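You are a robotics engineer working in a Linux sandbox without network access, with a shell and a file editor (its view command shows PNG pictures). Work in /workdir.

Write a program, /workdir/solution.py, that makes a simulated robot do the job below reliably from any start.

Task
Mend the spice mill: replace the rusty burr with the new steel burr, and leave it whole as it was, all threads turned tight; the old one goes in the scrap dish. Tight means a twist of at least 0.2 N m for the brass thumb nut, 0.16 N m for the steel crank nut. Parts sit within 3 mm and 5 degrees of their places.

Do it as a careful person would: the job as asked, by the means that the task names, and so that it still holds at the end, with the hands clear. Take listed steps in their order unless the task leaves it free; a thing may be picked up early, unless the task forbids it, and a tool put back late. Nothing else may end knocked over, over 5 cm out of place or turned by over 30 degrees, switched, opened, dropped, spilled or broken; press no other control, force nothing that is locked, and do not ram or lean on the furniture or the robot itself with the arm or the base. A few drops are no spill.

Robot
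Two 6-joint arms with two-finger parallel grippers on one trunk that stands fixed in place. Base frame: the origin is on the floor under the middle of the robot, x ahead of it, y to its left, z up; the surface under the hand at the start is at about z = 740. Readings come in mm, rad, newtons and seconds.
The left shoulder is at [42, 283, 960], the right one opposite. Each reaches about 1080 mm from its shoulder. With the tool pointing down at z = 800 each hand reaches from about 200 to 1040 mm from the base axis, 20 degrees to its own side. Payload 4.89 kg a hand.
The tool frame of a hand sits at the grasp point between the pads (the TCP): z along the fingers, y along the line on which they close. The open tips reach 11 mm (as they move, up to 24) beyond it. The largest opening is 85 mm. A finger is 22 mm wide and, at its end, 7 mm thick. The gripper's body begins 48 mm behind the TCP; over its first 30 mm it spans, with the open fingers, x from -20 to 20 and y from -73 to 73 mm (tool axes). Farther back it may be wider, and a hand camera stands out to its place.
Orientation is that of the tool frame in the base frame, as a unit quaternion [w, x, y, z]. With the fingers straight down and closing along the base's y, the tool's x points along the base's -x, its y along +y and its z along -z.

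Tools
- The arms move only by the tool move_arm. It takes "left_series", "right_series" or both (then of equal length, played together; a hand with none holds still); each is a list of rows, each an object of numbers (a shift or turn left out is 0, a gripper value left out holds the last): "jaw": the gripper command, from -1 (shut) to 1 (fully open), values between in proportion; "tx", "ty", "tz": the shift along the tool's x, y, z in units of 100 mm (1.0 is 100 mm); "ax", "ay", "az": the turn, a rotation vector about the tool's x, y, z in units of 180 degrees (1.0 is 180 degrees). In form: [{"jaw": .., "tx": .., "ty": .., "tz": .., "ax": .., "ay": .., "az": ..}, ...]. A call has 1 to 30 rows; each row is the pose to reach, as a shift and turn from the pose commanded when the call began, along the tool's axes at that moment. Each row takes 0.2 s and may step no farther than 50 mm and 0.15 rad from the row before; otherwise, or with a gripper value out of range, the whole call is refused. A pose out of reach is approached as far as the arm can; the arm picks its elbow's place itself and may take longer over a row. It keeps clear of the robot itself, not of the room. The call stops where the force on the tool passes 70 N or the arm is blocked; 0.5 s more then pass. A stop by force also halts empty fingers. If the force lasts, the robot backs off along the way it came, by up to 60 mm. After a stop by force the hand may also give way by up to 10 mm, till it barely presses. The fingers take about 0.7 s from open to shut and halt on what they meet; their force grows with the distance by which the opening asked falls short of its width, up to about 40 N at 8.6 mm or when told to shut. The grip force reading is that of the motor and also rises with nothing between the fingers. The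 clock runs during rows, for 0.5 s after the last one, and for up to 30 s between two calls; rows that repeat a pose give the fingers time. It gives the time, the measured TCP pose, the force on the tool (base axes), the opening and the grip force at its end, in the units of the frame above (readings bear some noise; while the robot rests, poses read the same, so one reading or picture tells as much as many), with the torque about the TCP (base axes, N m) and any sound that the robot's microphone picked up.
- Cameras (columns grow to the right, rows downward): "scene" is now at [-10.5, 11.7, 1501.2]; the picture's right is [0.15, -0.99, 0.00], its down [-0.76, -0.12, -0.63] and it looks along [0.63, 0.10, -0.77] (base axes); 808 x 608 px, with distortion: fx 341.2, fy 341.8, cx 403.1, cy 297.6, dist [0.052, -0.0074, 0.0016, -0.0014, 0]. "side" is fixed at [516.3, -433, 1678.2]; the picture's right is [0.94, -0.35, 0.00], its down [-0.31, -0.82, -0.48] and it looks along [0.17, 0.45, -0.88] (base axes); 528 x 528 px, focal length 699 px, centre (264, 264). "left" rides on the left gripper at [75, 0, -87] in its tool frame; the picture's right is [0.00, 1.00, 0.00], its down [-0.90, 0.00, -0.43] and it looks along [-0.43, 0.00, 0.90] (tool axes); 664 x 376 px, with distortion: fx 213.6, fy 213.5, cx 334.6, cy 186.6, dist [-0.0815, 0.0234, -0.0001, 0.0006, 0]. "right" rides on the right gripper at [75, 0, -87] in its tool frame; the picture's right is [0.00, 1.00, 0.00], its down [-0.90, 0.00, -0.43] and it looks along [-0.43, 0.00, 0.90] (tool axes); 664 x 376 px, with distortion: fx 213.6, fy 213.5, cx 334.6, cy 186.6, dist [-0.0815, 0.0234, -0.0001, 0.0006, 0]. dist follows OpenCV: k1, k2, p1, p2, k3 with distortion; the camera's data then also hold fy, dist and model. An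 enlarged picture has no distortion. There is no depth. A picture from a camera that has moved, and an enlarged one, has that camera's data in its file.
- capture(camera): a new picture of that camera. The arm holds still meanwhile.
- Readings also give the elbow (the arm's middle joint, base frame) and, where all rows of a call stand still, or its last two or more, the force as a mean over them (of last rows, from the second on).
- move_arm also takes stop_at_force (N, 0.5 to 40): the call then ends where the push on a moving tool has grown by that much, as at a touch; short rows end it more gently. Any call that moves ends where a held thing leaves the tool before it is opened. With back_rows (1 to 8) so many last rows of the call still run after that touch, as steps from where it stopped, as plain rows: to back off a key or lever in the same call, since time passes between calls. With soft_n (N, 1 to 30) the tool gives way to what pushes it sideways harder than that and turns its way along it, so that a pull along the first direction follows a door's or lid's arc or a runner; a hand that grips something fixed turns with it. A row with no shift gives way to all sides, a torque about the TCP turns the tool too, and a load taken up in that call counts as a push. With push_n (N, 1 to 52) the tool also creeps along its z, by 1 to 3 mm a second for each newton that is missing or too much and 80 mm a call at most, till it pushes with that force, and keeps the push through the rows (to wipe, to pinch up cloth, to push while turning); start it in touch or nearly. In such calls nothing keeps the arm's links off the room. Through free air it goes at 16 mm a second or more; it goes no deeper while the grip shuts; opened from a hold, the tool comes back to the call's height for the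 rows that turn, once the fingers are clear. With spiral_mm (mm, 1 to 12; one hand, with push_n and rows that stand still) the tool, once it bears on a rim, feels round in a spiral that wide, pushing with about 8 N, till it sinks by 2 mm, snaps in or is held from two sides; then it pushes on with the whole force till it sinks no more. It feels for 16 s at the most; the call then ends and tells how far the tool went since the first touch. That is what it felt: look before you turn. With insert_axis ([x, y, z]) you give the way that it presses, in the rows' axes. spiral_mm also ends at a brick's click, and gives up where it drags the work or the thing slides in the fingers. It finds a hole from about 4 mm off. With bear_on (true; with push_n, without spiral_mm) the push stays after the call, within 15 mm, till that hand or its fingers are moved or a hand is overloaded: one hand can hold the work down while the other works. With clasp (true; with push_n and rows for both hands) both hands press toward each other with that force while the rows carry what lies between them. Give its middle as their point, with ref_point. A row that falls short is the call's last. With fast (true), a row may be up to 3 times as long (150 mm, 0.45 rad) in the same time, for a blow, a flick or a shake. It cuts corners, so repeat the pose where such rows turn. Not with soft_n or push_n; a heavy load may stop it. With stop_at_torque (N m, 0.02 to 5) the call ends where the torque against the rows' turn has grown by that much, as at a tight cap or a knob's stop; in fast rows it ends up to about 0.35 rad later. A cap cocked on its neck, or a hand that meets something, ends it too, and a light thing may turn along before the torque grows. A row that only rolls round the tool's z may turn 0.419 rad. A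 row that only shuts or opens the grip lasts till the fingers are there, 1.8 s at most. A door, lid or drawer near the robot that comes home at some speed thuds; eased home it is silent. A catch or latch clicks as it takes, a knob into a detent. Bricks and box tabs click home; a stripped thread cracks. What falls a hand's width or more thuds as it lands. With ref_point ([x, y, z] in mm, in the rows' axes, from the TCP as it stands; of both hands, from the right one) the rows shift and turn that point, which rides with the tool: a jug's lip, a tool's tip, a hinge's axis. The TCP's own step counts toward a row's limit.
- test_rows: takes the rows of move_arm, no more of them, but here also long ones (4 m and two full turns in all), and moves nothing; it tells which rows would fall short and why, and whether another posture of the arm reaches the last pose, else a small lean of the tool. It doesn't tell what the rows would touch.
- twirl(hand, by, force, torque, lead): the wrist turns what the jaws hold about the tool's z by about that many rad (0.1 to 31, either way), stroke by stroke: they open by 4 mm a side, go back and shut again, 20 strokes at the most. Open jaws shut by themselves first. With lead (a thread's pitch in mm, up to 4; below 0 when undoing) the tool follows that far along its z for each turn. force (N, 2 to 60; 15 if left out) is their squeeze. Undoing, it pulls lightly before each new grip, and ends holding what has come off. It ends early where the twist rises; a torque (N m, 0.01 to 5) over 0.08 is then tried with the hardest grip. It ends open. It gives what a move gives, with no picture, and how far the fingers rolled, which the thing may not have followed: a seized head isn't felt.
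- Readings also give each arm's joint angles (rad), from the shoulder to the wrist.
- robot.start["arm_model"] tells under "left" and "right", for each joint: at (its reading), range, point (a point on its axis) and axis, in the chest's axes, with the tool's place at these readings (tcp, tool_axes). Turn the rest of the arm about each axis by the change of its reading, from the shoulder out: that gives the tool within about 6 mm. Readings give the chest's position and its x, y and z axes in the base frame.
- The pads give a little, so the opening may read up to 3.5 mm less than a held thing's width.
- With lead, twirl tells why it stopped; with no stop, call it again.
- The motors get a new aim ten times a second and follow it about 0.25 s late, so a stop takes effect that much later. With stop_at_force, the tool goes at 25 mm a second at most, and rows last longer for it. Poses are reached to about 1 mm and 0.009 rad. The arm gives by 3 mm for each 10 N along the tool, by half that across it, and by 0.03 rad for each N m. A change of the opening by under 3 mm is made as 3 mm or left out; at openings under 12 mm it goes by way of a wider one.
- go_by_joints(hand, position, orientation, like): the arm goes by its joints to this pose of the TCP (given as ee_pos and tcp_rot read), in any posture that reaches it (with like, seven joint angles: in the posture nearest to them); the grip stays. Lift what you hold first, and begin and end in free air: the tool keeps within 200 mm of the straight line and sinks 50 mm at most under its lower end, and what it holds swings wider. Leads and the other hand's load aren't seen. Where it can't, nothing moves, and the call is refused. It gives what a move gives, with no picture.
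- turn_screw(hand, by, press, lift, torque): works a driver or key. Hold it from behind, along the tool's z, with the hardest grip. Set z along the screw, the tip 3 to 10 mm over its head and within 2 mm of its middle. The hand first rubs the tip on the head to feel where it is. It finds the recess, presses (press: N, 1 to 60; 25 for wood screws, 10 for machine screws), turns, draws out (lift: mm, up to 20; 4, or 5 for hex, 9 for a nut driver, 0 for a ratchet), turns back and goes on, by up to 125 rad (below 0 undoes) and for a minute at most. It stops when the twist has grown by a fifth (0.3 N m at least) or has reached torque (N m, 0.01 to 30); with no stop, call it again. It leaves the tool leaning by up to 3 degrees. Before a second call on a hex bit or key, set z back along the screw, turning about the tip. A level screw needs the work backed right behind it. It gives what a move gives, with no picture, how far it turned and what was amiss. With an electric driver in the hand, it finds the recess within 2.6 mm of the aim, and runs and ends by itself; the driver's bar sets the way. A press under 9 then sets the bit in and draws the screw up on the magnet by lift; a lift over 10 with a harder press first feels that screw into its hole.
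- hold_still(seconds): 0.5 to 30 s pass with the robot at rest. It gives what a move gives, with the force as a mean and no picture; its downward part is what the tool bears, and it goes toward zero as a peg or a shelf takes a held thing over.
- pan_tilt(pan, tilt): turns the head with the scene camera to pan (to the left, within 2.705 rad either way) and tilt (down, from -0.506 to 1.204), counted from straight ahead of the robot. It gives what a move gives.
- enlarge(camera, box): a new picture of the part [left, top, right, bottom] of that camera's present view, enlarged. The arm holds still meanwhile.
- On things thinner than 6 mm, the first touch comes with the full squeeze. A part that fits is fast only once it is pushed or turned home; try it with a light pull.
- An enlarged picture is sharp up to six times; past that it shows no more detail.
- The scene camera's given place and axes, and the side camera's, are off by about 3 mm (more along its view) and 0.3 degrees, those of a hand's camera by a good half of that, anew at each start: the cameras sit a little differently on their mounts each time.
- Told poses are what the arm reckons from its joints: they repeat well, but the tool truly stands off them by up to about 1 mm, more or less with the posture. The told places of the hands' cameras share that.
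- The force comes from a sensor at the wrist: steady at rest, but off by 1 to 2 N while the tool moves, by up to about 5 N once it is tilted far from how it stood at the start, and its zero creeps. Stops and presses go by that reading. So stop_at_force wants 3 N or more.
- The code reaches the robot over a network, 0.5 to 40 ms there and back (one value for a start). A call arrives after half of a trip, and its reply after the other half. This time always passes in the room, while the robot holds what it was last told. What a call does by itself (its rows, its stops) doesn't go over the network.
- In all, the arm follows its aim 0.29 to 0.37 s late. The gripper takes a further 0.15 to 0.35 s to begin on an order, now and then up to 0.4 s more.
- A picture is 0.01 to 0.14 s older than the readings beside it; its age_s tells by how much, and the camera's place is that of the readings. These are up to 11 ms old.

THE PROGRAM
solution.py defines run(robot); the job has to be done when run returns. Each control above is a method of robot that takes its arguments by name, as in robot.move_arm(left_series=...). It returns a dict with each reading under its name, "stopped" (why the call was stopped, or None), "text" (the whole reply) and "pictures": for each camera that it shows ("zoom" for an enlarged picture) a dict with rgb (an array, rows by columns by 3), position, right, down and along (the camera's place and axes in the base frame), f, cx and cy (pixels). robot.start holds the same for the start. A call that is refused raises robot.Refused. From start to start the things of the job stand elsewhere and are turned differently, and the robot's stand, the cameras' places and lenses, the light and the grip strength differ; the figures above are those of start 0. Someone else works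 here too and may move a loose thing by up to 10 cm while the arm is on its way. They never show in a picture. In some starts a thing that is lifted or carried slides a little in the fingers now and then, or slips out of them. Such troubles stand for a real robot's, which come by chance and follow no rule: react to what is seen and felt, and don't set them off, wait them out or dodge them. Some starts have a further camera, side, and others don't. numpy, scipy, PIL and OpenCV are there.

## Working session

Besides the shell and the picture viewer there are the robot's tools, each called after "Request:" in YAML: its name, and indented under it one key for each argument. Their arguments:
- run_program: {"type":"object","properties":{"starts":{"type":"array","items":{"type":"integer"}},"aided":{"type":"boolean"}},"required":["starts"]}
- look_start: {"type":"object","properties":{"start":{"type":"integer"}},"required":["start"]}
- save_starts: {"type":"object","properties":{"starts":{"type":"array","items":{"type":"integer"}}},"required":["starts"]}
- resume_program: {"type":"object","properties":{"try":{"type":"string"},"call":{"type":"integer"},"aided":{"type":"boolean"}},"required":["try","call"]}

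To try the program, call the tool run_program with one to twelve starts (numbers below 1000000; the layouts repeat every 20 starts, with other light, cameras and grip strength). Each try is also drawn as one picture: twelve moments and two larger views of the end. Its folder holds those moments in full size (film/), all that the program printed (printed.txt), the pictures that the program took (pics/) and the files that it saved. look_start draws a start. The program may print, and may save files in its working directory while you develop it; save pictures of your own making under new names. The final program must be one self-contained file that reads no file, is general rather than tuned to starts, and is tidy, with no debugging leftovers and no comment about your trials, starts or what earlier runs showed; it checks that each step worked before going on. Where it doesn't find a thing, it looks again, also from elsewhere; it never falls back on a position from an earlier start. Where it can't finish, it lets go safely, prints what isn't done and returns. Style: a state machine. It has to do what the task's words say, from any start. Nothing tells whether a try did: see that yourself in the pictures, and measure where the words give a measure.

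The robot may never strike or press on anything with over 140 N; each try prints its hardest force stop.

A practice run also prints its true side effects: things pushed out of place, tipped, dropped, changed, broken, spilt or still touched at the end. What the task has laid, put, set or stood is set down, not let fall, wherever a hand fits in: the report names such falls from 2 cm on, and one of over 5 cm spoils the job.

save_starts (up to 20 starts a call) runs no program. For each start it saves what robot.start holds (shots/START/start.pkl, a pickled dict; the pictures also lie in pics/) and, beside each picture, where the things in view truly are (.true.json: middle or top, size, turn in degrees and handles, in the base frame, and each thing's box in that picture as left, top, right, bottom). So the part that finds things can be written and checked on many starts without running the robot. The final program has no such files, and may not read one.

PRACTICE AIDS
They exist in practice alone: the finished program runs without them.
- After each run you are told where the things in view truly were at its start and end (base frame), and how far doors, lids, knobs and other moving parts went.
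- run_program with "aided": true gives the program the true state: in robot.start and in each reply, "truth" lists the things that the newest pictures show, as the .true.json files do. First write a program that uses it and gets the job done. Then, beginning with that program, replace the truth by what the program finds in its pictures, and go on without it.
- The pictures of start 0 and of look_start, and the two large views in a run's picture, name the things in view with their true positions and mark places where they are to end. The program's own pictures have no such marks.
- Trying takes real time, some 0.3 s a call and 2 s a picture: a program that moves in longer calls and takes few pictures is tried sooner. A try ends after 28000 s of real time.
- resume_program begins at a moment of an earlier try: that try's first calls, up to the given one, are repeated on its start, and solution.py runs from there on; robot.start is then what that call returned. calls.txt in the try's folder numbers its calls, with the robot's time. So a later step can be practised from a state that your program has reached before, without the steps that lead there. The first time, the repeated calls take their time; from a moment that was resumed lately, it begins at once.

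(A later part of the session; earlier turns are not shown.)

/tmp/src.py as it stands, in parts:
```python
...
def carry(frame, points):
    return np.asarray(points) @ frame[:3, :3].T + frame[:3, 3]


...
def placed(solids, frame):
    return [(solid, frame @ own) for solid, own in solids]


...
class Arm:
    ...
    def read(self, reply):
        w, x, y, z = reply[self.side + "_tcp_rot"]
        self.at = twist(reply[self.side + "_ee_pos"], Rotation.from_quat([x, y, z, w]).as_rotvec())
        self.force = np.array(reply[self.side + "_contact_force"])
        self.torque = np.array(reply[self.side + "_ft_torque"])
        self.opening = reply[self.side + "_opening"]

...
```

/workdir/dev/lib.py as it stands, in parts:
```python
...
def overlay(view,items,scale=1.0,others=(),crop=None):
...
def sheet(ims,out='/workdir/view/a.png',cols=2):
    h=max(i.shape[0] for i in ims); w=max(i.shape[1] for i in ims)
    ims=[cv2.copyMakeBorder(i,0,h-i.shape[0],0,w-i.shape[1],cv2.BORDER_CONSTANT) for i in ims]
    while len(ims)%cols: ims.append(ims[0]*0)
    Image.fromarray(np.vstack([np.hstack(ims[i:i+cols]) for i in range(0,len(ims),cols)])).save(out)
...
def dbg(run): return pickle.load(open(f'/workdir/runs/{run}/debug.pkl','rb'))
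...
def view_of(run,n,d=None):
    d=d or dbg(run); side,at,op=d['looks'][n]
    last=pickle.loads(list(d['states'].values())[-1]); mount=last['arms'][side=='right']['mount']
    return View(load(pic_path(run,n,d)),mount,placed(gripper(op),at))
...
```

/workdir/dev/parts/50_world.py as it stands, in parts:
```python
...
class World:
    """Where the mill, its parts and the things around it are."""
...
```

```bash
cd /workdir && cat dev/parts/60_job.py; cat dev/build.sh dev/debug_tail.py dev/seg.sh
```

```text
# ---------------------------------------------------------------- the job

class State(Enum):
    SURVEY = auto()
    NEXT_STEP = auto()
    LOCATE = auto()
    APPROACH = auto()
    UNSCREW = auto()
    PICK = auto()
    SET_DOWN = auto()
    FIT_IN = auto()
    ALIGN = auto()
    SCREW_ON = auto()
    RECOVER = auto()
    CHECK = auto()
    GIVE_UP = auto()
    DONE = auto()


class Goal(Enum):
    TABLE = "set aside"
    DISH = "put in the scrap dish"
    MILL = "fitted to the mill"


STROKE = 5.5                    # the wrist's roll in one stroke on a nut
LEAD = PITCH * STROKE / math.tau
NUT_SLACK = 9.0
PATIENCE = 60                   # states that one step may take


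class Job(Workplace):
    """A state machine: each state is the method of its name, which returns the next state."""

    def __init__(self, robot):
        super().__init__(robot)
        world = self.world
        outer = [world.steel_nut, world.crank, *world.brass_nuts, world.hopper]
        self.steps = [*[(part, Goal.TABLE) for part in outer], (world.old_burr, Goal.DISH),
                      *[(part, Goal.MILL) for part in (world.new_burr, *reversed(outer))]]
        self.part, self.goal = self.steps[0]
        self.errand = self.goal     # where the part is taken now; the table may be a stop on its way
        self.grasp = None
        self.surveyed = self.checked = False
        self.patience = PATIENCE
        self.trouble = "too many tries"

    def run(self):
        state = State.SURVEY
        while state is not State.DONE:
            self.patience -= 1
            try:
                state = getattr(self, state.name.lower())() if self.patience > 0 else self.give_up()
            except (Setback, self.robot.Refused) as setback:
                print(f"{self.part.name}: {setback}")
                self.trouble, state = str(setback), State.RECOVER
            except Impasse as impasse:
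                self.trouble, state = str(impasse), State.GIVE_UP

    # Planning

    def survey(self):
        """Finds the mill, the dish, the new burr and all that is in the way."""
        world = self.world
        for views in self.overviews():
            self.read_overview(views)
            if world.dish is not None and world.leaflet is not None:
                break
        if world.dish is None:
            raise Impasse(f"the {'mill' if world.mill is None else 'scrap dish'} can't be found")
        self.park(self.arms[1])
        if not self.sight_crank(self.calibrate()):
            raise Setback("the crank isn't seen on the mill")
        if world.new_burr.lost:
            self.hunt(world.new_burr)
        world.table = TableMap(views[0], world.mill[:3, 3], world.solids())
        self.surveyed = True
        return State.NEXT_STEP

    def is_done(self, part, goal):
        if goal is Goal.TABLE:
            return self.world.on_table(part)
        return part.settled and (part.on_mill if goal is Goal.MILL else self.world.in_dish(part))

    def next_step(self):
        while self.steps and self.is_done(*self.steps[0]):
            self.steps.pop(0)
            self.patience = PATIENCE
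        if not self.steps:
            return State.CHECK
        self.part, self.goal = self.steps[0]
        return State.LOCATE if self.part.lost else State.APPROACH

    def locate(self):
        self.hunt(self.part)
        return State.NEXT_STEP

    def last_stop(self):
        """A point over the place where the part is to end."""
        world = self.world
        return carry(world.dish, 200 * UP) if self.part is world.old_burr else carry(world.mill, 300 * UP)

    def choose_grasp(self):
        """Sets the arm, the grasp and the errand."""
        world, part = self.world, self.part
        at = world.pose_of(part)
        grip = carry(at, part.grip_z * UP)
        for arm in sorted(self.arms, key=lambda arm: not arm.reaches_down(grip, grip + 150 * UP, self.last_stop())):
            self.errand = self.goal if arm.reaches_down(self.last_stop()) else Goal.TABLE
            if part.on_mill and part.turns and arm.reaches_down(grip):
                tool = arm.rolled(grip, STROKE / 2 if self.goal is Goal.MILL else -STROKE / 2)
                self.grasp = Grasp(inverse(at) @ tool, part.holds[0], resting(part.solids))
            else:
                self.grasp = grasp_from_above(world, arm, part, self.errand is Goal.MILL)
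            if self.grasp is None and not part.on_mill:
                self.errand = Goal.TABLE
                self.grasp = grasp_from_above(world, arm, part, False) or grasp_aslant(world, arm, part)
            if self.grasp is not None:
                self.use(arm)
                return
        raise Setback("no hand has room to grasp it")

    def tools_for(self, targets):
        """Tool poses within reach that bring the held part to one of these poses, the least roll first."""
        arm = self.arm
        tools = [target @ inverse(self.part.in_hand) for target in targets]
        return sorted((tool for tool in tools if arm.reaches(tool, raised(tool, 100))),
                      key=lambda tool: abs(arm.roll_of(tool) - 0.5 * arm.roll_of(arm.aim)))

    def place_for(self):
        """The tool pose that sets the held part in the dish or on the table, with room around it."""
        world = self.world
        if self.errand is Goal.DISH:
            places, obstacles = [raised(world.dish, DISH_FLOOR)], world.solids(DISH)
        else:
            arms = [arm for arm in (self.arm, *self.arms) if arm.reaches_down(self.last_stop())]
            places, obstacles = world.free_places(self.part, [self.arm, *arms[:1]]), world.obstacles()
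        options = []
        for rank, place in enumerate(islice(places, 30)):
            for k, tool in enumerate(self.tools_for([place @ rest for rest in yaws(self.grasp.rest, math.tau, 0.4)])):
                body = self.body(tool, self.grasp.width + SLACK)
                ends = points_on(placed(self.held(), tool))
                room = min(gap(body, obstacles, 40), world.table.to_edge_at(ends) - 20)
                options.append((room - k - 2 * rank, room, tool))
                if room >= 40:
                    break
            if options and max(room for _, room, _ in options) >= 40:
                break
        options = [option for option in options if option[1] > 12]
        if not options:
            raise Setback("there is no room to set it down")
        return max(options, key=lambda option: option[0])[2]

    # Taking a part

    def approach(self):
        """Brings the open fingers round the part as it is now seen."""
        world, part = self.world, self.part
        self.choose_grasp()
        on_thread = part.on_mill and part.turns
        self.travel(backed(world.pose_of(part) @ self.grasp.tool, HOVER),
                    self.grasp.width + (NUT_SLACK if on_thread else SLACK))
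        if part.on_mill and self.goal is Goal.MILL and not on_thread:
            return State.ALIGN
        if not part.on_mill:
            self.sight_loose(part, part.pose)
        elif not self.sight_mill([self.look_at(part, world.pose_of(part))]):
            return State.APPROACH
        if part.lost:
            return State.LOCATE
        self.reach_down(world.pose_of(part) @ self.grasp.tool)
        if on_thread:
            return State.SCREW_ON if self.goal is Goal.MILL else State.UNSCREW
        return State.PICK

    def reach_down(self, tool):
        arm = self.arm
        arm.move(backed(tool, 35))
        if arm.feel(tool, 6) and np.linalg.norm(arm.at[:3, 3] - tool[:3, 3]) > 3:
            raise Setback("the fingers touched something on the way down")

    def check_grip(self, margin=3.5):
        if abs(self.arm.opening - self.grasp.width) > margin:
            raise Setback(f"the fingers shut to {self.arm.opening:.0f} mm, not on the part")

    def unscrew(self):
        """Turns the nut stroke by stroke until it follows a light pull."""
        arm, part = self.arm, self.part
        idle = arm.force[2]
        part.settled = False
        for _ in range(15):
            arm.turn(STROKE, LEAD, opening=0)
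            self.check_grip()
            part.lift = min(part.lift + LEAD, part.turns)
            if part.lift > part.turns - 1.0:
                before, height = arm.aim, arm.at[2, 3]
                arm.feel(raised(before, 2))
                if arm.at[2, 3] > height + 1 and arm.force[2] > idle - 2.5 and not arm.feel(raised(before, 6)):
                    return self.lift_off(inverse(pointing_down(part.grip_z * UP, 0)))
                arm.move(before)
            arm.turn(-STROKE, opening=part.width + NUT_SLACK)
        raise Setback("it doesn't come off its thread")

    def pick(self):
        """Shuts the fingers, which bring the part to their middle and square to them."""
        arm, centre = self.arm, self.grasp.hold.centre
        arm.grip(0)
        self.check_grip()
        seen = inverse(arm.at) @ self.world.pose_of(self.part)
        axis = seen[:3, 2]
        squared = twist(carry(seen, centre) * [1, 0, 1], np.cross(axis, unit(axis * [1, 0, 1])))
        before = arm.aim
        if arm.feel(raised(before, 5), 8):
            arm.move(before)
            raise Setback("something holds it down")
        return self.lift_off(squared @ rotation(seen) @ inverse(pose(*centre)))

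    def lift_off(self, in_hand):
        part = self.part
        part.lose(None)
        part.in_hand, self.arm.holding = in_hand, self.grasp.width
        self.draw_up()
        return State.FIT_IN if self.errand is Goal.MILL else State.SET_DOWN

    def draw_up(self):
        """Raises the held part clear of what it stood on."""
        arm, part = self.arm, self.part
        at = arm.at @ part.in_hand
        on_peg = apart(at, self.world.seat_of(part)) < 20
        rise = TABLE_Z + part.peg_top + 16 - lowest(placed(part.solids, at)) if on_peg else 0
        arm.move(raised(arm.aim, max(rise, 25)), step=20.0)

    def sight_held(self, view):
        """Updates how the part sits in the hand from a picture. Tells whether it has slid."""
        arm, part, before = self.arm, self.part, self.part.in_hand
        view.screens = placed(gripper(arm.opening), arm.at)

        def match_from(in_hand, play):
            return fit(part.solids, arm.at @ in_hand, [view], 4, play, axes=arm.at[:3, :3])

        match = match_from(before, SLID if part.turns and tilt_of(arm.at @ DOWN) < 0.2 else SWUNG)
        if match.support < 0.52:
            centre, down = carry(before, self.grasp.hold.centre), -arm.at[2, :3] * [1, 0, 1]
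            other = best_of(match_from(pose(*centre + slide * down, pitch=swing) @ pose(*-centre) @ before, SWUNG)
                            for slide in (0, 5, 10) for swing in (0, 0.15, -0.15, 0.4, -0.4, 0.8, -0.8))
            match = other if other.support > match.support + 0.08 else match
        if match.support > 0.4:
            part.in_hand = inverse(arm.at) @ match.pose
        view.screens = placed([*gripper(arm.opening), *self.held()], arm.at)
        change = inverse(before) @ part.in_hand
        return np.linalg.norm(change[:3, 3]) > 4 or tilt_of(change) > 0.08

    # Putting it down

    def let_go(self, back=HOVER):
        self.part.in_hand = None
        self.arm.grip(self.grasp.width + 12)
        self.arm.move(backed(self.arm.aim, back))

    def set_down(self):
        """Lowers the held part by feel onto the table or into the dish."""
        arm, world, part = self.arm, self.world, self.part
        level = TABLE_Z + DISH_FLOOR * (self.errand is Goal.DISH)
        tool = self.place_for()
        self.travel(raised(tool, 45))
        view = arm.look(part.middle(arm.at @ part.in_hand), 1.3, self.held())
        if self.sight_held(view) or self.errand is Goal.DISH and not self.sight_dish(view):
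            return State.SET_DOWN
        if not arm.feel(raised(tool, -12)):
            raise Setback("it didn't touch down")
        if lowest(self.body(arm.at, arm.opening)) > level + 5:
            self.sight_held(self.look_at(part, arm.at @ part.in_hand))
        at = arm.at @ part.in_hand
        if lowest(self.body(arm.at, arm.opening)) > level + 7:
            world.table.avoid(part.middle(at))
            raise Setback("something is in the way where it should stand")
        part.lose(at)
        self.let_go()
        if tilt_of(at) < 0.6:
            part.settled = True
            self.sight_loose(part, pose(*at[:2, 3], level, yaw_of(at)))
        return State.NEXT_STEP

    def fit_in(self):
        """Lines the held part up over its seat and lowers it in by feel."""
        arm, world, part = self.arm, self.world, self.part
        seat = world.seat_of(part, part.turns * PITCH)
        tools = self.tools_for([seat @ pose(yaw=turn) for turn in seat_turns(part)])
        if not tools or tilt_of(tools[0] @ DOWN) > 0.2:
            raise Setback("it can't be brought to its seat in this grasp")
        turn = inverse(seat) @ tools[0] @ part.in_hand
        over = TABLE_Z + part.peg_top - seat[2, 3]
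        self.travel(raised(tools[0], over + 22))
        view = arm.look(carry(seat, 0.8 * over * UP), 1.6, self.held())
        slid = self.sight_held(view)
        if not self.sight_mill([view]) or slid:
            return State.FIT_IN
        seat = world.seat_of(part, part.turns * PITCH) @ turn
        arm.move(raised(seat @ inverse(part.in_hand), over + 6))
        self.lower_in(seat)
        part.on_mill, part.lift = True, part.turns * PITCH
        if part.turns:
            part.in_hand = None
            return State.SCREW_ON
        self.let_go(max(HOVER, TABLE_Z + SPINDLE_TOP + 35 - arm.at[2, 3]))
        return State.ALIGN

    def lower_in(self, seat):
        arm, part = self.arm, self.part

        def short():
            return (arm.at @ part.in_hand)[2, 3] - seat[2, 3]

        for attempt in range(7):
            arm.feel(raised(arm.aim, -max(short(), 0) - 5))
            if short() > 2.2:
                self.sight_held(self.look_at(part, arm.at @ part.in_hand))
            if short() < -4:
                raise Setback("it went past its seat")
            if short() < (3.5 if attempt else 2.2):
                return
            if part.turns or attempt % 2 == 0:
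                arm.spiral(4)
            else:
                arm.wiggle(0.04 * (attempt + 1))
        raise Setback(f"it stays {short():.0f} mm over its seat")

    def seen_off_seat(self, part, views):
        """How the part stands relative to its seat in these pictures; None if it isn't seen there."""
        seat = self.world.seat_of(part)
        match = fit(part.solids, seat, views, 4, ON_PEG, self.world.solids(part))
        off = inverse(seat) @ match.pose
        return off if match.support > 0.4 and off[2, 3] < 3.5 else None

    def align(self):
        """Checks that the part is down on its seat, and turns it the way that it was."""
        arm, world, part = self.arm, self.world, self.part
        for last_look in (False, False, True):
            views = [self.look_at(part, world.seat_of(part))]
            if not self.sight_mill(views):
                return State.APPROACH
            off = self.seen_off_seat(part, views)
            if off is None:
                raise Setback("it isn't down on its seat")
            if last_look or abs(yaw_of(off)) < (0.03 if part is world.new_burr else 0.06):
                break
            hover = arm.aim
            self.reach_down(pointing_down(carry(world.seat_of(part), part.grip_z * UP), yaw_of(hover @ DOWN)))
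            arm.turn(-yaw_of(off), opening=0, rate=0.04, stop_at_torque=0.1)
            arm.grip(part.width + 12)
            arm.move(hover)
        part.settled = True
        return State.NEXT_STEP

    def screw_on(self):
        """Runs the nut down its thread with a light grip, and tightens it."""
        arm, world, part = self.arm, self.world, self.part
        loose, snug = part.width + NUT_SLACK, part.width - 4
        arm.grip(loose)
        arm.move(arm.rolled(carry(world.pose_of(part), part.grip_z * UP), STROKE / 2), brisk=True)
        arm.grip(snug)
        self.check_grip(2.3)
        for stroke in range(15):
            rolled_from = arm.roll_of(arm.aim)
            if stroke == 0:
                met = arm.turn(-STROKE, push_n=3, stop_at_torque=0.1)
            else:
                met = arm.turn(-STROKE, -LEAD * (part.lift > -1), snug, stop_at_torque=0.08)
            self.check_grip(2.3)
            part.lift -= PITCH * (rolled_from - arm.roll_of(arm.at)) / math.tau
            if met and self.tighten():
                break
            arm.turn(STROKE / 2 - arm.roll_of(arm.aim), opening=loose)
        else:
            self.steps.insert(0, (part, Goal.TABLE))
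            raise Setback("it doesn't get tight")
        if part.lift > 2.5:
            self.steps.insert(0, (part, Goal.TABLE))
            raise Setback("it binds before its seat")
        part.lift, part.settled = 0.0, True
        arm.move(backed(arm.aim, HOVER))
        return State.NEXT_STEP

    def tighten(self):
        """Turns the nut with the hardest grip. Tells whether it twice bore more than the twist asked."""
        arm, part, borne = self.arm, self.part, 0
        arm.turn(1.9 - arm.roll_of(arm.aim), opening=part.width + NUT_SLACK)
        for margin in (0.1, 0.1, 0.04, 0.04):
            borne += bool(arm.turn(-1.0, opening=0, rate=0.06, stop_at_torque=part.torque + margin))
            arm.grip(part.width + NUT_SLACK)
            if borne == 2:
                return True
        return False

    # Trouble and the end

    def recover(self):
        """Sets a held part aside for a new grasp; else frees the hand and looks for the part anew."""
        arm, part = self.arm, self.part
        if arm.holding:
            self.errand = Goal.TABLE
            self.draw_up()
            return State.SET_DOWN
        if not self.surveyed:
            return State.SURVEY
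        if not part.lost:
            part.lose(self.world.pose_of(part) if part.in_hand is None else arm.at @ part.in_hand)
        arm.grip(max(arm.opening, (self.grasp.width if self.grasp else 0) + NUT_SLACK))
        if arm.at[2, 3] < CEILING:
            arm.move(backed(arm.aim, HOVER))
        return State.NEXT_STEP

    def check(self):
        """Looks the mill and the dish over. A nut or the old burr that isn't in place is seen to once more."""
        world = self.world
        for _ in range(2):
            views = self.views_around(carry(world.mill, 140 * UP), 150, 1.5, (-1.8, 0, 1.8))
            if self.sight_mill(views):
                break
        amiss = [(part, Goal.MILL) for part in world.parts if part.on_mill and part is not world.new_burr
                 and self.seen_off_seat(part, views) is None]
        if not self.scrap_is_in_dish():
            amiss.append((world.old_burr, Goal.DISH))
        self.steps = amiss
        if amiss and not self.checked and all(part.turns or goal is Goal.DISH for part, goal in amiss):
            self.checked = True
            for part, goal in amiss:
                part.lose(world.seat_of(part) if goal is Goal.MILL else world.dish)
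            return State.NEXT_STEP
        if amiss:
            raise Impasse("not all parts are seen in their places")
        self.park(self.arm)
        print("The mill is mended.")
        return State.DONE

    def scrap_is_in_dish(self):
        world, scrap = self.world, self.world.old_burr
        self.use(next(arm for arm in (*self.arms, self.arm)
                      if arm.reaches_down(carry(world.dish, 200 * UP)) or arm is self.arms[1]))
        views = self.views_around(world.dish[:3, 3], 170, 1.5, (0,))
        match = fit(scrap.solids, scrap.pose, views, 6, ON_TABLE, world.solids(scrap))
        return match.support > 0.42

    def give_up(self):
        """Puts down what the hand holds, takes the hand away and tells what is left to do."""
        arm = self.arm
        troubles = (Setback, Impasse, self.robot.Refused)
        self.errand = Goal.TABLE
        for _ in range(3):
            with suppress(*troubles):
                if arm.holding:
                    self.draw_up()
                    self.set_down()
        with suppress(*troubles):
            if arm.holding:
                arm.feel(raised(arm.aim, TABLE_Z - arm.aim[2, 3]))
        with suppress(*troubles):
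            arm.grip(max(arm.opening, 40))
            self.park(arm)
        print(f"Stopped: {self.trouble}")
        for part, goal in self.steps:
            print(f"Not done: {part.name} {goal.value}")
        return State.DONE


def run(robot):
    Job(robot).run()
#!/bin/bash
# build.sh [final | extra python line for the debug tail]
cd /workdir
if [ "$1" == final ]; then cat dev/parts/*.py > solution.py; else cat dev/parts/*.py dev/debug_tail.py > solution.py; echo "$1" >> solution.py; fi
python3 -c "import ast;ast.parse(open('/workdir/solution.py').read())" && wc -l solution.py


# ======================= DEBUG TAIL (development only)
import time as _time, pickle as _pickle, traceback as _tb, sys as _sys
np.set_printoptions(suppress=True, linewidth=220, precision=2)
_clock = [0.0]; _n = [0]
import builtins as _b
_out = open('debug.txt', 'w')
def print(*a, **k):
    _b.print(*a, file=_out, flush=True)
    if not str(a[0]).startswith(('   ', '==', 'mount')): _b.print('#%d' % _n[0], *[str(x)[:160] for x in a])
def _show(T): return 'None' if T is None else '(%.1f %.1f %.1f y%.1f t%.1f)' % (*T[:3, 3], math.degrees(yaw_of(T)), math.degrees(tilt_of(T)))
def _name(solids):
    for k in ('MILL','BURR','HOPPER','CRANK','STEEL_NUT','BRASS_NUT','DISH','BOARD','LEAFLET'):
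        if solids[0][0] is globals()[k][0][0]: return k
_depth = [0]; _log = []
_fit0, _search0 = fit, search
def fit(solids, start, views, *a, **k):
    m = _fit0(solids, start, views, *a, **k)
    if not _depth[0]:
        d = m.pose[:3, 3] - start[:3, 3]
        print('   fit', _name(solids), _show(m.pose), 'sup %.2f' % m.support, 'd', d, 'dyaw %.1f' % math.degrees(wrap(yaw_of(m.pose) - yaw_of(start))), 'pics', [getattr(v, 'n', -1) for v in views])
        _log.append((_name(solids), start, m.pose, m.support, [getattr(v, 'n', -1) for v in views], [v.mount.copy() for v in views]))
    return m
def search(solids, rests, views, *a, **k):
    _depth[0] += 1; t = _time.process_time()
    try: ms = _search0(solids, rests, views, *a, **k)
    finally: _depth[0] -= 1
    print('   search', _name(solids), '%.0fs' % (_time.process_time() - t), ['%s %.2f' % (_show(m.pose), m.support) for m in ms[:3]], 'pics', [getattr(v, 'n', -1) for v in views])
    return ms
_look0, _play0 = Arm.look, Arm.play
def _look(self, *a, **k):
    v = _look0(self, *a, **k); v.n = _n[0]; _looks[_n[0]] = (self.side, self.at.copy(), self.opening); return v
_is0 = Workplace.is_part
def _is(self, part, m, views):
    r = _is0(self, part, m, views)
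    c = colour_at(views, carry(m.pose, ring(0, 0.3 * part.width, 0, 1).points + part.holds[0].centre))
    print('   is_part', part.name, _show(m.pose), '%.2f' % m.support, None if c is None else c - self.world.table.wood, r)
    return r
Workplace.is_part = _is
_cg0 = Job.choose_grasp
def _cg(self):
    _cg0(self); g = self.grasp; t = self.world.pose_of(self.part) @ g.tool
    print('   grasp', self.arm.side, self.errand.name, _show(t @ DOWN), 'w', g.width, 'rest tilt %.0f' % math.degrees(tilt_of(g.rest)), 'place lean %.0f' % math.degrees(tilt_of(g.rest @ g.tool @ DOWN)))
Job.choose_grasp = _cg
_sh0 = Job.sight_held
def _sh(self, view):
    b = self.part.in_hand; _depth[0] += 1
    try: r = _sh0(self, view)
    finally: _depth[0] -= 1
    a = self.part.in_hand; c = a @ inverse(b)
    v = View.__new__(View); vars(v).update(vars(view)); v.screens = placed(gripper(self.arm.opening), self.arm.at)
    sup = _fit0(self.part.solids, self.arm.at @ a, [v], 1, (0.05,) * 3 + (0.001,) * 3).support
    print('   held', self.part.name, 'd', a[:3, 3] - b[:3, 3], 'turn', np.degrees(turn_of(c)), 'sup %.2f' % sup, 'pic', view.n, 'SLID' if r else '')
    return r
Job.sight_held = _sh
_looks = {}
def _play(self, rows, end=None, **o):
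    try: return _play0(self, rows, end, **o)
    finally:
        if o and 'fast' not in o or end is None or _last[0]['stopped'] or 'tx' not in rows[-1]:
            print('   #%d %.0fs %s' % (_n[0], _clock[0], self.side[0]), 'rows', len(rows), {k[:11]: v for k, v in o.items()} or '', _show(self.at @ DOWN), 'w %.2f' % self.roll_of(self.at), 'F', self.force, 'Tz %.2f' % self.torque[2], 'op', self.opening, (_last[0]['stopped'] or '')[11:75])
Arm.look, Arm.play = _look, _play
_last = [None]
class _Robot:
    def __init__(s, r): s._r = r; s.start = r.start; s.Refused = r.Refused
    def __getattr__(s, k):
        f = getattr(s._r, k)
        def g(**kw):
            _n[0] += 1
            o = f(**kw)
            if 'clock' in o:
                _clock[0] = o['clock']; _last[0] = o
                for l in o['text'].split('\n'):
                    if any(w in l for w in ('sound', 'thud', 'click', 'crack', 'heard')): print('   SOUND', l[:200])
            return o
        return g
_job = [None]
for _s in State:
    if hasattr(Job, _s.name.lower()):
        def _w(f, s):
            def g(self):
                print('== %s %s #%d %.0fs cpu %.0f' % (s.name, self.part.name, _n[0], _clock[0], _time.process_time()))
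                _snap(self, s)
                if s.name in _STOP: return State.DONE
                return f(self)
            return g
        setattr(Job, _s.name.lower(), _w(getattr(Job, _s.name.lower()), _s))
_states = {}
def _snap(job, s):
    w = job.world
    _states[_n[0], s.name] = _pickle.dumps(dict(
        parts=[dict(seat=p.seat, on_mill=p.on_mill, pose=p.pose, in_hand=p.in_hand, settled=p.settled, lift=p.lift, last_seen=p.last_seen) for p in w.parts], grasp=job.grasp and (job.grasp.tool, vars(job.grasp.hold), job.grasp.rest), errand=job.errand.name,
        world=dict(mill=w.mill, dish=w.dish, board=w.board, leaflet=w.leaflet),
        arms=[dict(mount=a.mount, calibrated=a.calibrated, aim=a.aim, holding=a.holding) for a in job.arms], arm=job.arms.index(job.arm),
        steps=[(w.parts.index(p), g.name) for p, g in job.steps], part=w.parts.index(job.part), goal=job.goal.name,
        extra={k: v for k, v in vars(job).items() if isinstance(v, (np.ndarray, bool, int, float, str))}))
_STOP = (); _RESUME = None
def run(robot):
    r = _Robot(robot); t = _time.time(); first = None
    if _RESUME:
        d = _pickle.load(open('/workdir/runs/%s/debug.pkl' % _RESUME[0], 'rb'))
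        r.start = {**d['start'], **{k: v for k, v in robot.start.items() if k not in ('pictures', 'arm_model')}}
        if 'left_ee_pos' not in robot.start: r.start.update({k: v for k, v in robot.hold_still(seconds=0.5).items() if k != 'pictures'}); _n[0] += 1
    job = Job(r); w = job.world
    if _RESUME:
        st = _pickle.loads(d['states'][_RESUME[1], _RESUME[2]]); _n[0] += _RESUME[1]
        for p, v in zip(w.parts, st['parts']): vars(p).update(v)
        vars(w).update(st['world']); w.table = TableMap.__new__(TableMap); vars(w.table).update(d['table']); w.table.clutter = shape(*[Block(*zip(l, h)) for l, h in w.table.clutter])
        for a, v in zip(job.arms, st['arms']): vars(a).update(v)
        job.arm = job.arms[st['arm']]; job.steps = [(w.parts[i], Goal[g]) for i, g in st['steps']]
        job.part, job.goal = w.parts[st['part']], Goal[st['goal']]; vars(job).update(st['extra']); job.grasp = st['grasp'] and Grasp(st['grasp'][0], Hold(**st['grasp'][1]), st['grasp'][2]); job.errand = Goal[st['errand']]
        job.survey = lambda: State[_RESUME[3] if len(_RESUME) > 3 else _RESUME[2]]
    try: job.run()
    except Exception: print('CRASH', ); _b.print(_tb.format_exc()[-900:]); _out.write(_tb.format_exc())
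    print('mount', [(a.mount[:3, 3], turn_of(a.mount) * 1000) for a in job.arms])
    print('END real %.0fs sim %.0fs' % (_time.time() - t, _clock[0]))
    start = {k: v for k, v in r.start.items() if k != 'truth'}
    _pickle.dump(dict(log=_log, looks=_looks, states=_states, table={**vars(w.table), 'clutter': [(b.low, b.high) for b, _ in w.table.clutter]} if w.table else None, start=start), open('debug.pkl', 'wb'))
#!/bin/bash
# seg.sh RUN FROMCALL TOCALL
awk -v a=$2 -v b=$3 '{ if (match($0,/#[0-9]+/)) n=substr($0,RSTART+1,RLENGTH-1)+0; if (n>=a && n<=b) print }' /workdir/runs/$1/debug.txt | grep -v "rows 15 \|NEXT_STEP" | sed 's/the force on the tool changed.*/F/; s/(left hand)//; s/(right hand)//; s/stop_at_for/saf/' | cut -c1-${4:-200}
```

```bash
cd /workdir && cat dev/lib.py && ls runs | tail -20 && nproc && free -g
```

```text
import glob, json, pickle, time, sys, os
from PIL import Image
_src=''.join(open(f).read() for f in sorted(glob.glob('/workdir/dev/parts/*.py')))
exec(compile(_src,'src','exec'))
open('/tmp/src.py','w').write(_src)
np.set_printoptions(suppress=True,linewidth=200,precision=2)
def load(path):
    d=json.load(open(path.replace('.png','.json'))); d['rgb']=np.array(Image.open(path).convert('RGB')); return d
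def tool_of(pic):
    C=np.eye(4); C[:3,:3]=np.array([pic['right'],pic['down'],pic['along']]).T; C[:3,3]=pic['position']
    M=np.eye(4); M[:3,:3]=np.array([[0,1,0],unit(np.array([-.9023,0,-.4310])),unit(np.array([-.4310,0,.9023]))]).T; M[:3,3]=75,0,-87
    return C@inverse(M)
def overlay(view,items,scale=1.0,others=(),crop=None):
    im=cv2.resize(view.rgb,None,fx=scale,fy=scale,interpolation=cv2.INTER_CUBIC)
    cols=[(0,255,0),(255,0,255),(0,255,255),(255,0,0),(0,0,255),(255,255,0)]
    for k,sol in enumerate(items):
        P,n,w=outline(sol,view,max(1,4*view.pixel_size(sol[0][1][:3,3])/scale)); P=P[~hidden([*others,*[s for s in view.screens if not any(s[0] is t[0] for t in sol)]],P,view.eye)]
        for u in view.pixels(P):
            if abs(u).max()<3000: cv2.circle(im,tuple(int(round(a*16)) for a in ((u+.5)*scale-.5)),11,cols[k%6],-1,cv2.LINE_AA,4)
    if crop is not None:
        c=(view.pixels(np.array(crop[0],float))*scale).astype(int); h=crop[1]
        im=cv2.copyMakeBorder(im,2*h,2*h,2*h,2*h,cv2.BORDER_CONSTANT); c=np.clip(c,-h,np.array(im.shape[1::-1])-3*h)
        im=im[c[1]+h:c[1]+3*h,c[0]+h:c[0]+3*h]
    return im
def sheet(ims,out='/workdir/view/a.png',cols=2):
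    h=max(i.shape[0] for i in ims); w=max(i.shape[1] for i in ims)
    ims=[cv2.copyMakeBorder(i,0,h-i.shape[0],0,w-i.shape[1],cv2.BORDER_CONSTANT) for i in ims]
    while len(ims)%cols: ims.append(ims[0]*0)
    Image.fromarray(np.vstack([np.hstack(ims[i:i+cols]) for i in range(0,len(ims),cols)])).save(out)
def show(T): return '(%.1f %.1f %.1f yaw %.1f tilt %.1f)'%(*T[:3,3],math.degrees(yaw_of(T)),math.degrees(tilt_of(T)))
def truth(n):
    out={}
    for f in glob.glob(f'/workdir/shots/{n}/pics/*.true.json'):
        for t in json.load(open(f))['things']: out.setdefault(t['name'],t)
    return out
R=math.radians
def dbg(run): return pickle.load(open(f'/workdir/runs/{run}/debug.pkl','rb'))
def pic_path(run,n,d=None):
    d=d or dbg(run); fs=[f for f in sorted(glob.glob(f'/workdir/runs/{run}/pics/*.png'),key=lambda f:int(os.path.basename(f).split('_')[0])) if not os.path.basename(f).startswith('000') and 'scene' not in f]
    return fs[sorted(d['looks']).index(n)]
def view_of(run,n,d=None):
    d=d or dbg(run); side,at,op=d['looks'][n]
    last=pickle.loads(list(d['states'].values())[-1]); mount=last['arms'][side=='right']['mount']
    return View(load(pic_path(run,n,d)),mount,placed(gripper(op),at))
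class FakeRobot:
    def __init__(s,start): s.start=start
    class Refused(Exception): pass
def job_at(run,key=None):
    d=dbg(run); job=Job(FakeRobot(d['start'])); w=job.world
    st=pickle.loads(d['states'][key] if key else list(d['states'].values())[-1])
    for p,v in zip(w.parts,st['parts']): vars(p).update(v)
    vars(w).update(st['world']); w.table=TableMap(View(d['start']['pictures']['scene']),w.mill[:3,3],w.solids()) if 'clutter' not in d['table'] else TableMap.__new__(TableMap)
    if 'clutter' in d['table']: vars(w.table).update(d['table']); w.table.clutter=shape(*[Block(*zip(l,h)) for l,h in w.table.clutter])
    for a,v in zip(job.arms,st['arms']): vars(a).update(v)
    job.part=w.parts[st['part']]; job.goal=Goal[st['goal']]; job.arm=job.arms[st['arm']]
    if st.get('grasp'): job.grasp=Grasp(st['grasp'][0], Hold(**st['grasp'][1]), st['grasp'][2]); job.errand=Goal[st['errand']]
    return job
006_start0
007_start0
008_start0
009_start0
010_start0
011_start0
012_start0
013_start0
014_start0
015_start0
015_start5
015_start6
016_start0
016_start1
016_start2
016_start3
017_start1
017_start5
017_start6
017_start7
2
               total        used        free      shared  buff/cache   available
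Mem:               3           0           3           0           0           3
Swap:              0           0           0
```

```bash
cd /workdir && grep -h "is_part\|held" runs/017_start*/debug.txt | cut -c1-170 | head -120
```

```text
   is_part steel burr (755.3 264.0 740.3 y-19.0 t0.1) 0.82 [-0.57 -0.44 -0.09] True
   held steel crank nut d [-0.01 -0.01 -1.48] turn [-0. -0. -0.] sup 0.64 pic 50 
   held crank d [ 0.83  1.05 -0.51] turn [ 0.08 -3.34 -0.11] sup 0.79 pic 64 
   held brass thumb nut d [0.   0.02 0.06] turn [0. 0. 0.] sup 0.68 pic 92 
   held brass thumb nut d [ 0.    0.01 -0.06] turn [0. 0. 0.] sup 0.63 pic 121 
   held hopper d [-0.72  0.99  0.14] turn [ 0.08  0.22 -0.19] sup 0.75 pic 137 
   held rusty burr d [0.14 0.06 1.09] turn [ 0.03  0.02 -0.09] sup 0.60 pic 163 
   held steel burr d [ 0.31  0.3  -0.69] turn [ 0.18  0.32 -0.03] sup 0.64 pic 178 
   held hopper d [0.92 1.14 0.01] turn [0.05 0.21 0.09] sup 0.77 pic 193 
   held brass thumb nut d [-0.01  0.06 -0.19] turn [0.02 0.   0.  ] sup 0.45 pic 208 
   held brass thumb nut d [-0.    0.04  0.47] turn [0.01 0.   0.  ] sup 0.52 pic 211 
   #212 477s l rows 3 {'push_n': 6, 'spiral_mm': 4} (534.7 -73.5 875.7 y-40.4 t0.4) w -0.10 F [-0.5 -0.3  1.1] Tz 0.01 op 25.2 row 3 (left hand): it sank and bears again,
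   held brass thumb nut d [-4.33  0.39  1.31] turn [ 0.04 -7.66  0.11] sup 0.53 pic 246 SLID
   held brass thumb nut d [-0.01  0.03  0.47] turn [0.01 0.   0.  ] sup 0.57 pic 248 
   held brass thumb nut d [-0.01  0.02  0.11] turn [ 0.01 -0.    0.  ] sup 0.61 pic 251 
   #252 580s l rows 3 {'push_n': 6, 'spiral_mm': 4} (567.8 86.4 877.0 y-17.9 t7.1) w 0.05 F [ 0.  -0.5  1.3] Tz 0.02 op 25.2 row 3 (left hand): it sank and bears again, o
   held crank d [ 0.5   1.02 -1.06] turn [ 0.1   0.46 -0.59] sup 0.80 pic 286 
   held steel crank nut d [ 1.33  0.62 -1.11] turn [ 0.07  6.08 -0.16] sup 0.63 pic 301 SLID
   held steel crank nut d [ 0.    0.05 -0.02] turn [ 0.01 -0.01 -0.  ] sup 0.55 pic 303 
   held steel crank nut d [-0.    0.07 -0.21] turn [ 0.02 -0.01 -0.  ] sup 0.68 pic 306 
   #307 703s l rows 3 {'push_n': 6, 'spiral_mm': 4} (549.3 7.7 951.7 y-11.6 t6.2) w 0.30 F [-0.9  0.   0.4] Tz 0.03 op 28.0 row 3 (left hand): it sank and bears again, or
   is_part steel burr (690.5 291.4 745.0 y50.8 t16.9) 0.80 [-0.63 -0.49 -0.16] True
   held steel crank nut d [-0.   -0.03 -1.54] turn [-0.  0. -0.] sup 0.57 pic 50 
   held crank d [-0.82  0.15  0.03] turn [-0.    2.2   0.21] sup 0.82 pic 64 
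   held brass thumb nut d [0.   0.02 1.23] turn [ 0. -0. -0.] sup 0.56 pic 92 
   held brass thumb nut d [0.   0.01 0.83] turn [ 0.01 -0.   -0.  ] sup 0.58 pic 120 
   held hopper d [0.66 1.03 3.45] turn [ 0.08 -0.28 -3.6 ] sup 0.76 pic 135 
   #146 369s l rows 7  (532.1 48.5 1014.7 y-21.3 t0.2) w 0.07 F [-0.5  0.  -0.3] Tz -0.01 op 0.0 row 7 (left hand): the held thing left the tool; the commanded p
   is_part rusty burr (531.3 49.7 843.0 y-22.6 t0.8) 0.62 [-0.31 -0.38 -0.23] False
   is_part rusty burr (523.1 38.1 843.8 y-112.0 t10.3) 0.50 [-0.67 -0.73 -0.54] True
   is_part rusty burr (530.1 45.4 842.9 y-18.2 t1.1) 0.61 [-0.81 -0.91 -0.84] True
   held rusty burr d [0.61 0.04 0.33] turn [ 0.07  0.35 -0.09] sup 0.70 pic 188 
   held steel burr d [ 0.78 -0.19  0.67] turn [-0.06  1.1  -0.01] sup 0.78 pic 201 
   held hopper d [ 0.1  -0.76 -0.13] turn [-0.03 -0.15 -0.16] sup 0.70 pic 216 
   held hopper d [ 0.21 -0.31  0.  ] turn [0.11 0.08 0.18] sup 0.73 pic 219 
   #220 486s l rows 3 {'push_n': 6, 'spiral_mm': 4} (529.2 47.5 911.4 y68.9 t0.6) w 1.65 F [ 1.9  0.3 -1.7] Tz 0.01 op 29.9 row 3 (left hand): it sank and bears again, or
   held brass thumb nut d [ 0.02 -0.01  1.06] turn [ 0.   -0.01  0.  ] sup 0.62 pic 234 
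   held brass thumb nut d [0.01 0.05 0.65] turn [ 0.01 -0.01 -0.  ] sup 0.60 pic 270 
   held brass thumb nut d [ 0.01  0.03 -0.2 ] turn [ 0.01 -0.01 -0.  ] sup 0.65 pic 273 
   #274 607s l rows 3 {'push_n': 6, 'spiral_mm': 4} (454.5 76.1 876.0 y-43.5 t0.1) w -0.30 F [0.1 0.1 1.7] Tz 0.04 op 25.5 row 3 (left hand): it sank and bears again, or 
   held crank d [ 0.75  0.91 -0.  ] turn [0.08 0.8  0.25] sup 0.80 pic 308 
   held steel crank nut d [-0.01  0.03 -0.28] turn [ 0.    0.01 -0.  ] sup 0.69 pic 323 
   held steel crank nut d [-0.01  0.01  0.53] turn [ 0.  0. -0.] sup 0.68 pic 326 
   #327 735s l rows 3 {'push_n': 6, 'spiral_mm': 4} (530.5 47.3 952.7 y-36.0 t1.0) w -0.18 F [ 2.7 -4.  -1.5] Tz 0.01 op 26.8 row 3 (left hand): it sank and bears again, 
   is_part steel burr (669.5 362.4 758.2 y45.9 t97.7) 0.77 [0.07 0.26 0.55] True
   held steel crank nut d [-0.    0.02 -0.14] turn [ 0. -0. -0.] sup 0.62 pic 51 
   held crank d [0.32 1.18 0.37] turn [ 0.08 -1.16  0.1 ] sup 0.80 pic 65 
   held brass thumb nut d [-0.01 -0.02 -0.07] turn [-0.01  0.01 -0.  ] sup 0.63 pic 107 
   held brass thumb nut d [-3.08  0.2   0.26] turn [ 0.03 -9.46  0.08] sup 0.63 pic 137 SLID
   held brass thumb nut d [-0.    0.05  1.34] turn [ 0.01 -0.    0.  ] sup 0.56 pic 139 
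   held hopper d [1.31 0.76 0.38] turn [ 0.17  0.04 -0.02] sup 0.75 pic 153 
   held rusty burr d [0.29 0.34 0.67] turn [ 0.22  0.29 -0.08] sup 0.69 pic 167 
   held steel burr d [-0.41 -0.05 -1.44] turn [-0.    0.48 -0.34] sup 0.76 pic 182 
   is_part steel burr (444.0 381.5 758.6 y-59.7 t97.9) 0.54 [0.12 0.32 0.65] True
   held steel burr d [ 0.28  0.03 -0.73] turn [0.01 0.35 0.64] sup 0.62 pic 208 
   held steel burr d [0.2  0.13 1.18] turn [ 0.14  0.47 -0.07] sup 0.82 pic 221 
   held hopper d [-0.26  1.18 -0.12] turn [-0.06  0.09  0.09] sup 0.75 pic 236 
   held brass thumb nut d [0.   0.01 1.74] turn [-0.   -0.01 -0.  ] sup 0.58 pic 251 
   held brass thumb nut d [-6.33  0.36 -3.85] turn [  0.34 -43.71   0.71] sup 0.61 pic 286 SLID
   held brass thumb nut d [ 0.34 -0.32  1.16] turn [-0.03  0.17 -0.64] sup 0.64 pic 290 
   is_part brass thumb nut (462.4 -137.8 739.6 y39.1 t5.6) 0.68 [-0.08 -0.09 -0.61] True
   held brass thumb nut d [-1.64  0.23 -2.25] turn [  0.1  -23.1    0.36] sup 0.59 pic 318 SLID
   held brass thumb nut d [ 0.96 -0.17  1.22] turn [-0.02 -0.17 -0.26] sup 0.59 pic 321 
   is_part brass thumb nut (459.8 -141.6 739.7 y16.0 t7.1) 0.68 [-0.05 -0.06 -0.57] True
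   held brass thumb nut d [ 0.01  0.04 -0.63] turn [ 0.01 -0.01 -0.  ] sup 0.52 pic 348 
   held brass thumb nut d [-4.64  0.56  4.1 ] turn [ 0.06 -7.91  0.17] sup 0.65 pic 361 SLID
   held brass thumb nut d [-0.02  0.02 -1.21] turn [ 0. -0.  0.] sup 0.60 pic 363 
   held brass thumb nut d [-0.01  0.05  0.25] turn [ 0.01 -0.    0.  ] sup 0.54 pic 366 
   #367 765s l rows 3 {'push_n': 6, 'spiral_mm': 4} (420.4 136.0 877.5 y-11.5 t7.1) w 0.16 F [0.3 1.3 1.5] Tz 0.02 op 25.2 row 3 (left hand): it sank and bears again, or 
   held crank d [ 1.26  0.91 -0.57] turn [ 0.05  1.31 -0.23] sup 0.78 pic 400 
   held crank d [ 0.59  0.34 -0.95] turn [ 0.03 -0.14 -0.2 ] sup 0.77 pic 403 
   #404 869s l rows 3 {'push_n': 6, 'spiral_mm': 4} (434.3 55.7 933.3 y10.9 t1.1) w 0.71 F [0.6 1.  1.6] Tz 0.00 op 30.8 row 3 (left hand): it sank and bears again, or is
   held steel crank nut d [ 0.    0.02 -0.16] turn [ 0.01 -0.    0.  ] sup 0.62 pic 418 
   is_part steel burr (680.4 408.6 747.8 y-45.7 t0.8) 0.73 [-0.54 -0.29  0.18] True
   held steel crank nut d [-0.6   0.5   1.12] turn [ 0.06  1.39 -0.04] sup 0.64 pic 50 
   held crank d [-1.02 -0.02  0.99] turn [-0.   -2.18 -0.46] sup 0.76 pic 64 
   held brass thumb nut d [0.   0.05 0.5 ] turn [ 0.01 -0.   -0.  ] sup 0.58 pic 92 
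   held brass thumb nut d [-0.    0.03  0.82] turn [ 0.01 -0.   -0.  ] sup 0.46 pic 122 
   held hopper d [0.04 0.47 0.16] turn [ 0.02  0.04 -0.12] sup 0.67 pic 136 
   held rusty burr d [-0.1  -0.05  0.65] turn [-0.07  0.39  0.03] sup 0.64 pic 150 
   held steel burr d [ 0.43 -0.11  1.53] turn [-0.03  0.89  0.04] sup 0.71 pic 163 
   held hopper d [0.71 0.08 0.01] turn [0.06 0.07 0.21] sup 0.70 pic 190 
   held brass thumb nut d [-1.51 -0.21  1.99] turn [-0.03  2.15  0.02] sup 0.60 pic 206 
   held brass thumb nut d [0.01 0.03 0.14] turn [ 0.   -0.01 -0.  ] sup 0.53 pic 241 
   held brass thumb nut d [-0.    0.02 -0.11] turn [ 0.01 -0.   -0.  ] sup 0.57 pic 244 
   #245 574s l rows 3 {'push_n': 6, 'spiral_mm': 4} (499.2 194.8 876.3 y-10.8 t0.1) w 0.01 F [ 0.  -0.2  0.5] Tz 0.02 op 25.2 row 3 (left hand): it sank and bears again, 
   held crank d [ 0.36 -0.06 -0.56] turn [-0.01  0.56 -0.02] sup 0.75 pic 279 
   held crank d [ 0.37  0.14 -0.31] turn [0.01 0.07 0.19] sup 0.67 pic 282 
   #283 676s l rows 3 {'push_n': 6, 'spiral_mm': 4} (474.6 116.6 933.1 y-18.9 t0.3) w 0.04 F [-0.5  0.6  0.6] Tz 0.02 op 31.0 row 3 (left hand): it sank and bears again, 
   held steel crank nut d [-0.01 -0.03  0.1 ] turn [-0.01  0.01 -0.  ] sup 0.63 pic 297 
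```

```bash
cd /workdir && cat > dev/t10.py <<'EOF'
exec(open('/workdir/dev/lib.py').read())
ims=[]
def held_after(run,n):
    d=dbg(run); keys=[k for k in d['states'] if k[0]>=n]
    st=pickle.loads(d['states'][keys[0]]); 
    for i,p in enumerate(st['parts']):
        if p['in_hand'] is not None: return i,p['in_hand']
    return None,None
W=World()
for run,n in [('017_start1',246),('017_start1',301),('017_start6',137),('017_start6',286),('017_start6',318),('017_start6',361),('017_start1',208),('017_start5',234)]:
    d=dbg(run); v=view_of(run,n,d); side,at,op=d['looks'][n]
    i,h=held_after(run,n)
    c=carry(at,[0,0,17.])
    raw=overlay(v,[],3,crop=(c,130))
    ims.append(raw)
    if h is not None: ims.append(overlay(v,[placed(W.parts[i].solids,at@h)],3,crop=(c,130)))
    else: ims.append(raw)
sheet(ims,cols=4)
EOF
python3 dev/t10.py
```

```text
(no output)
```

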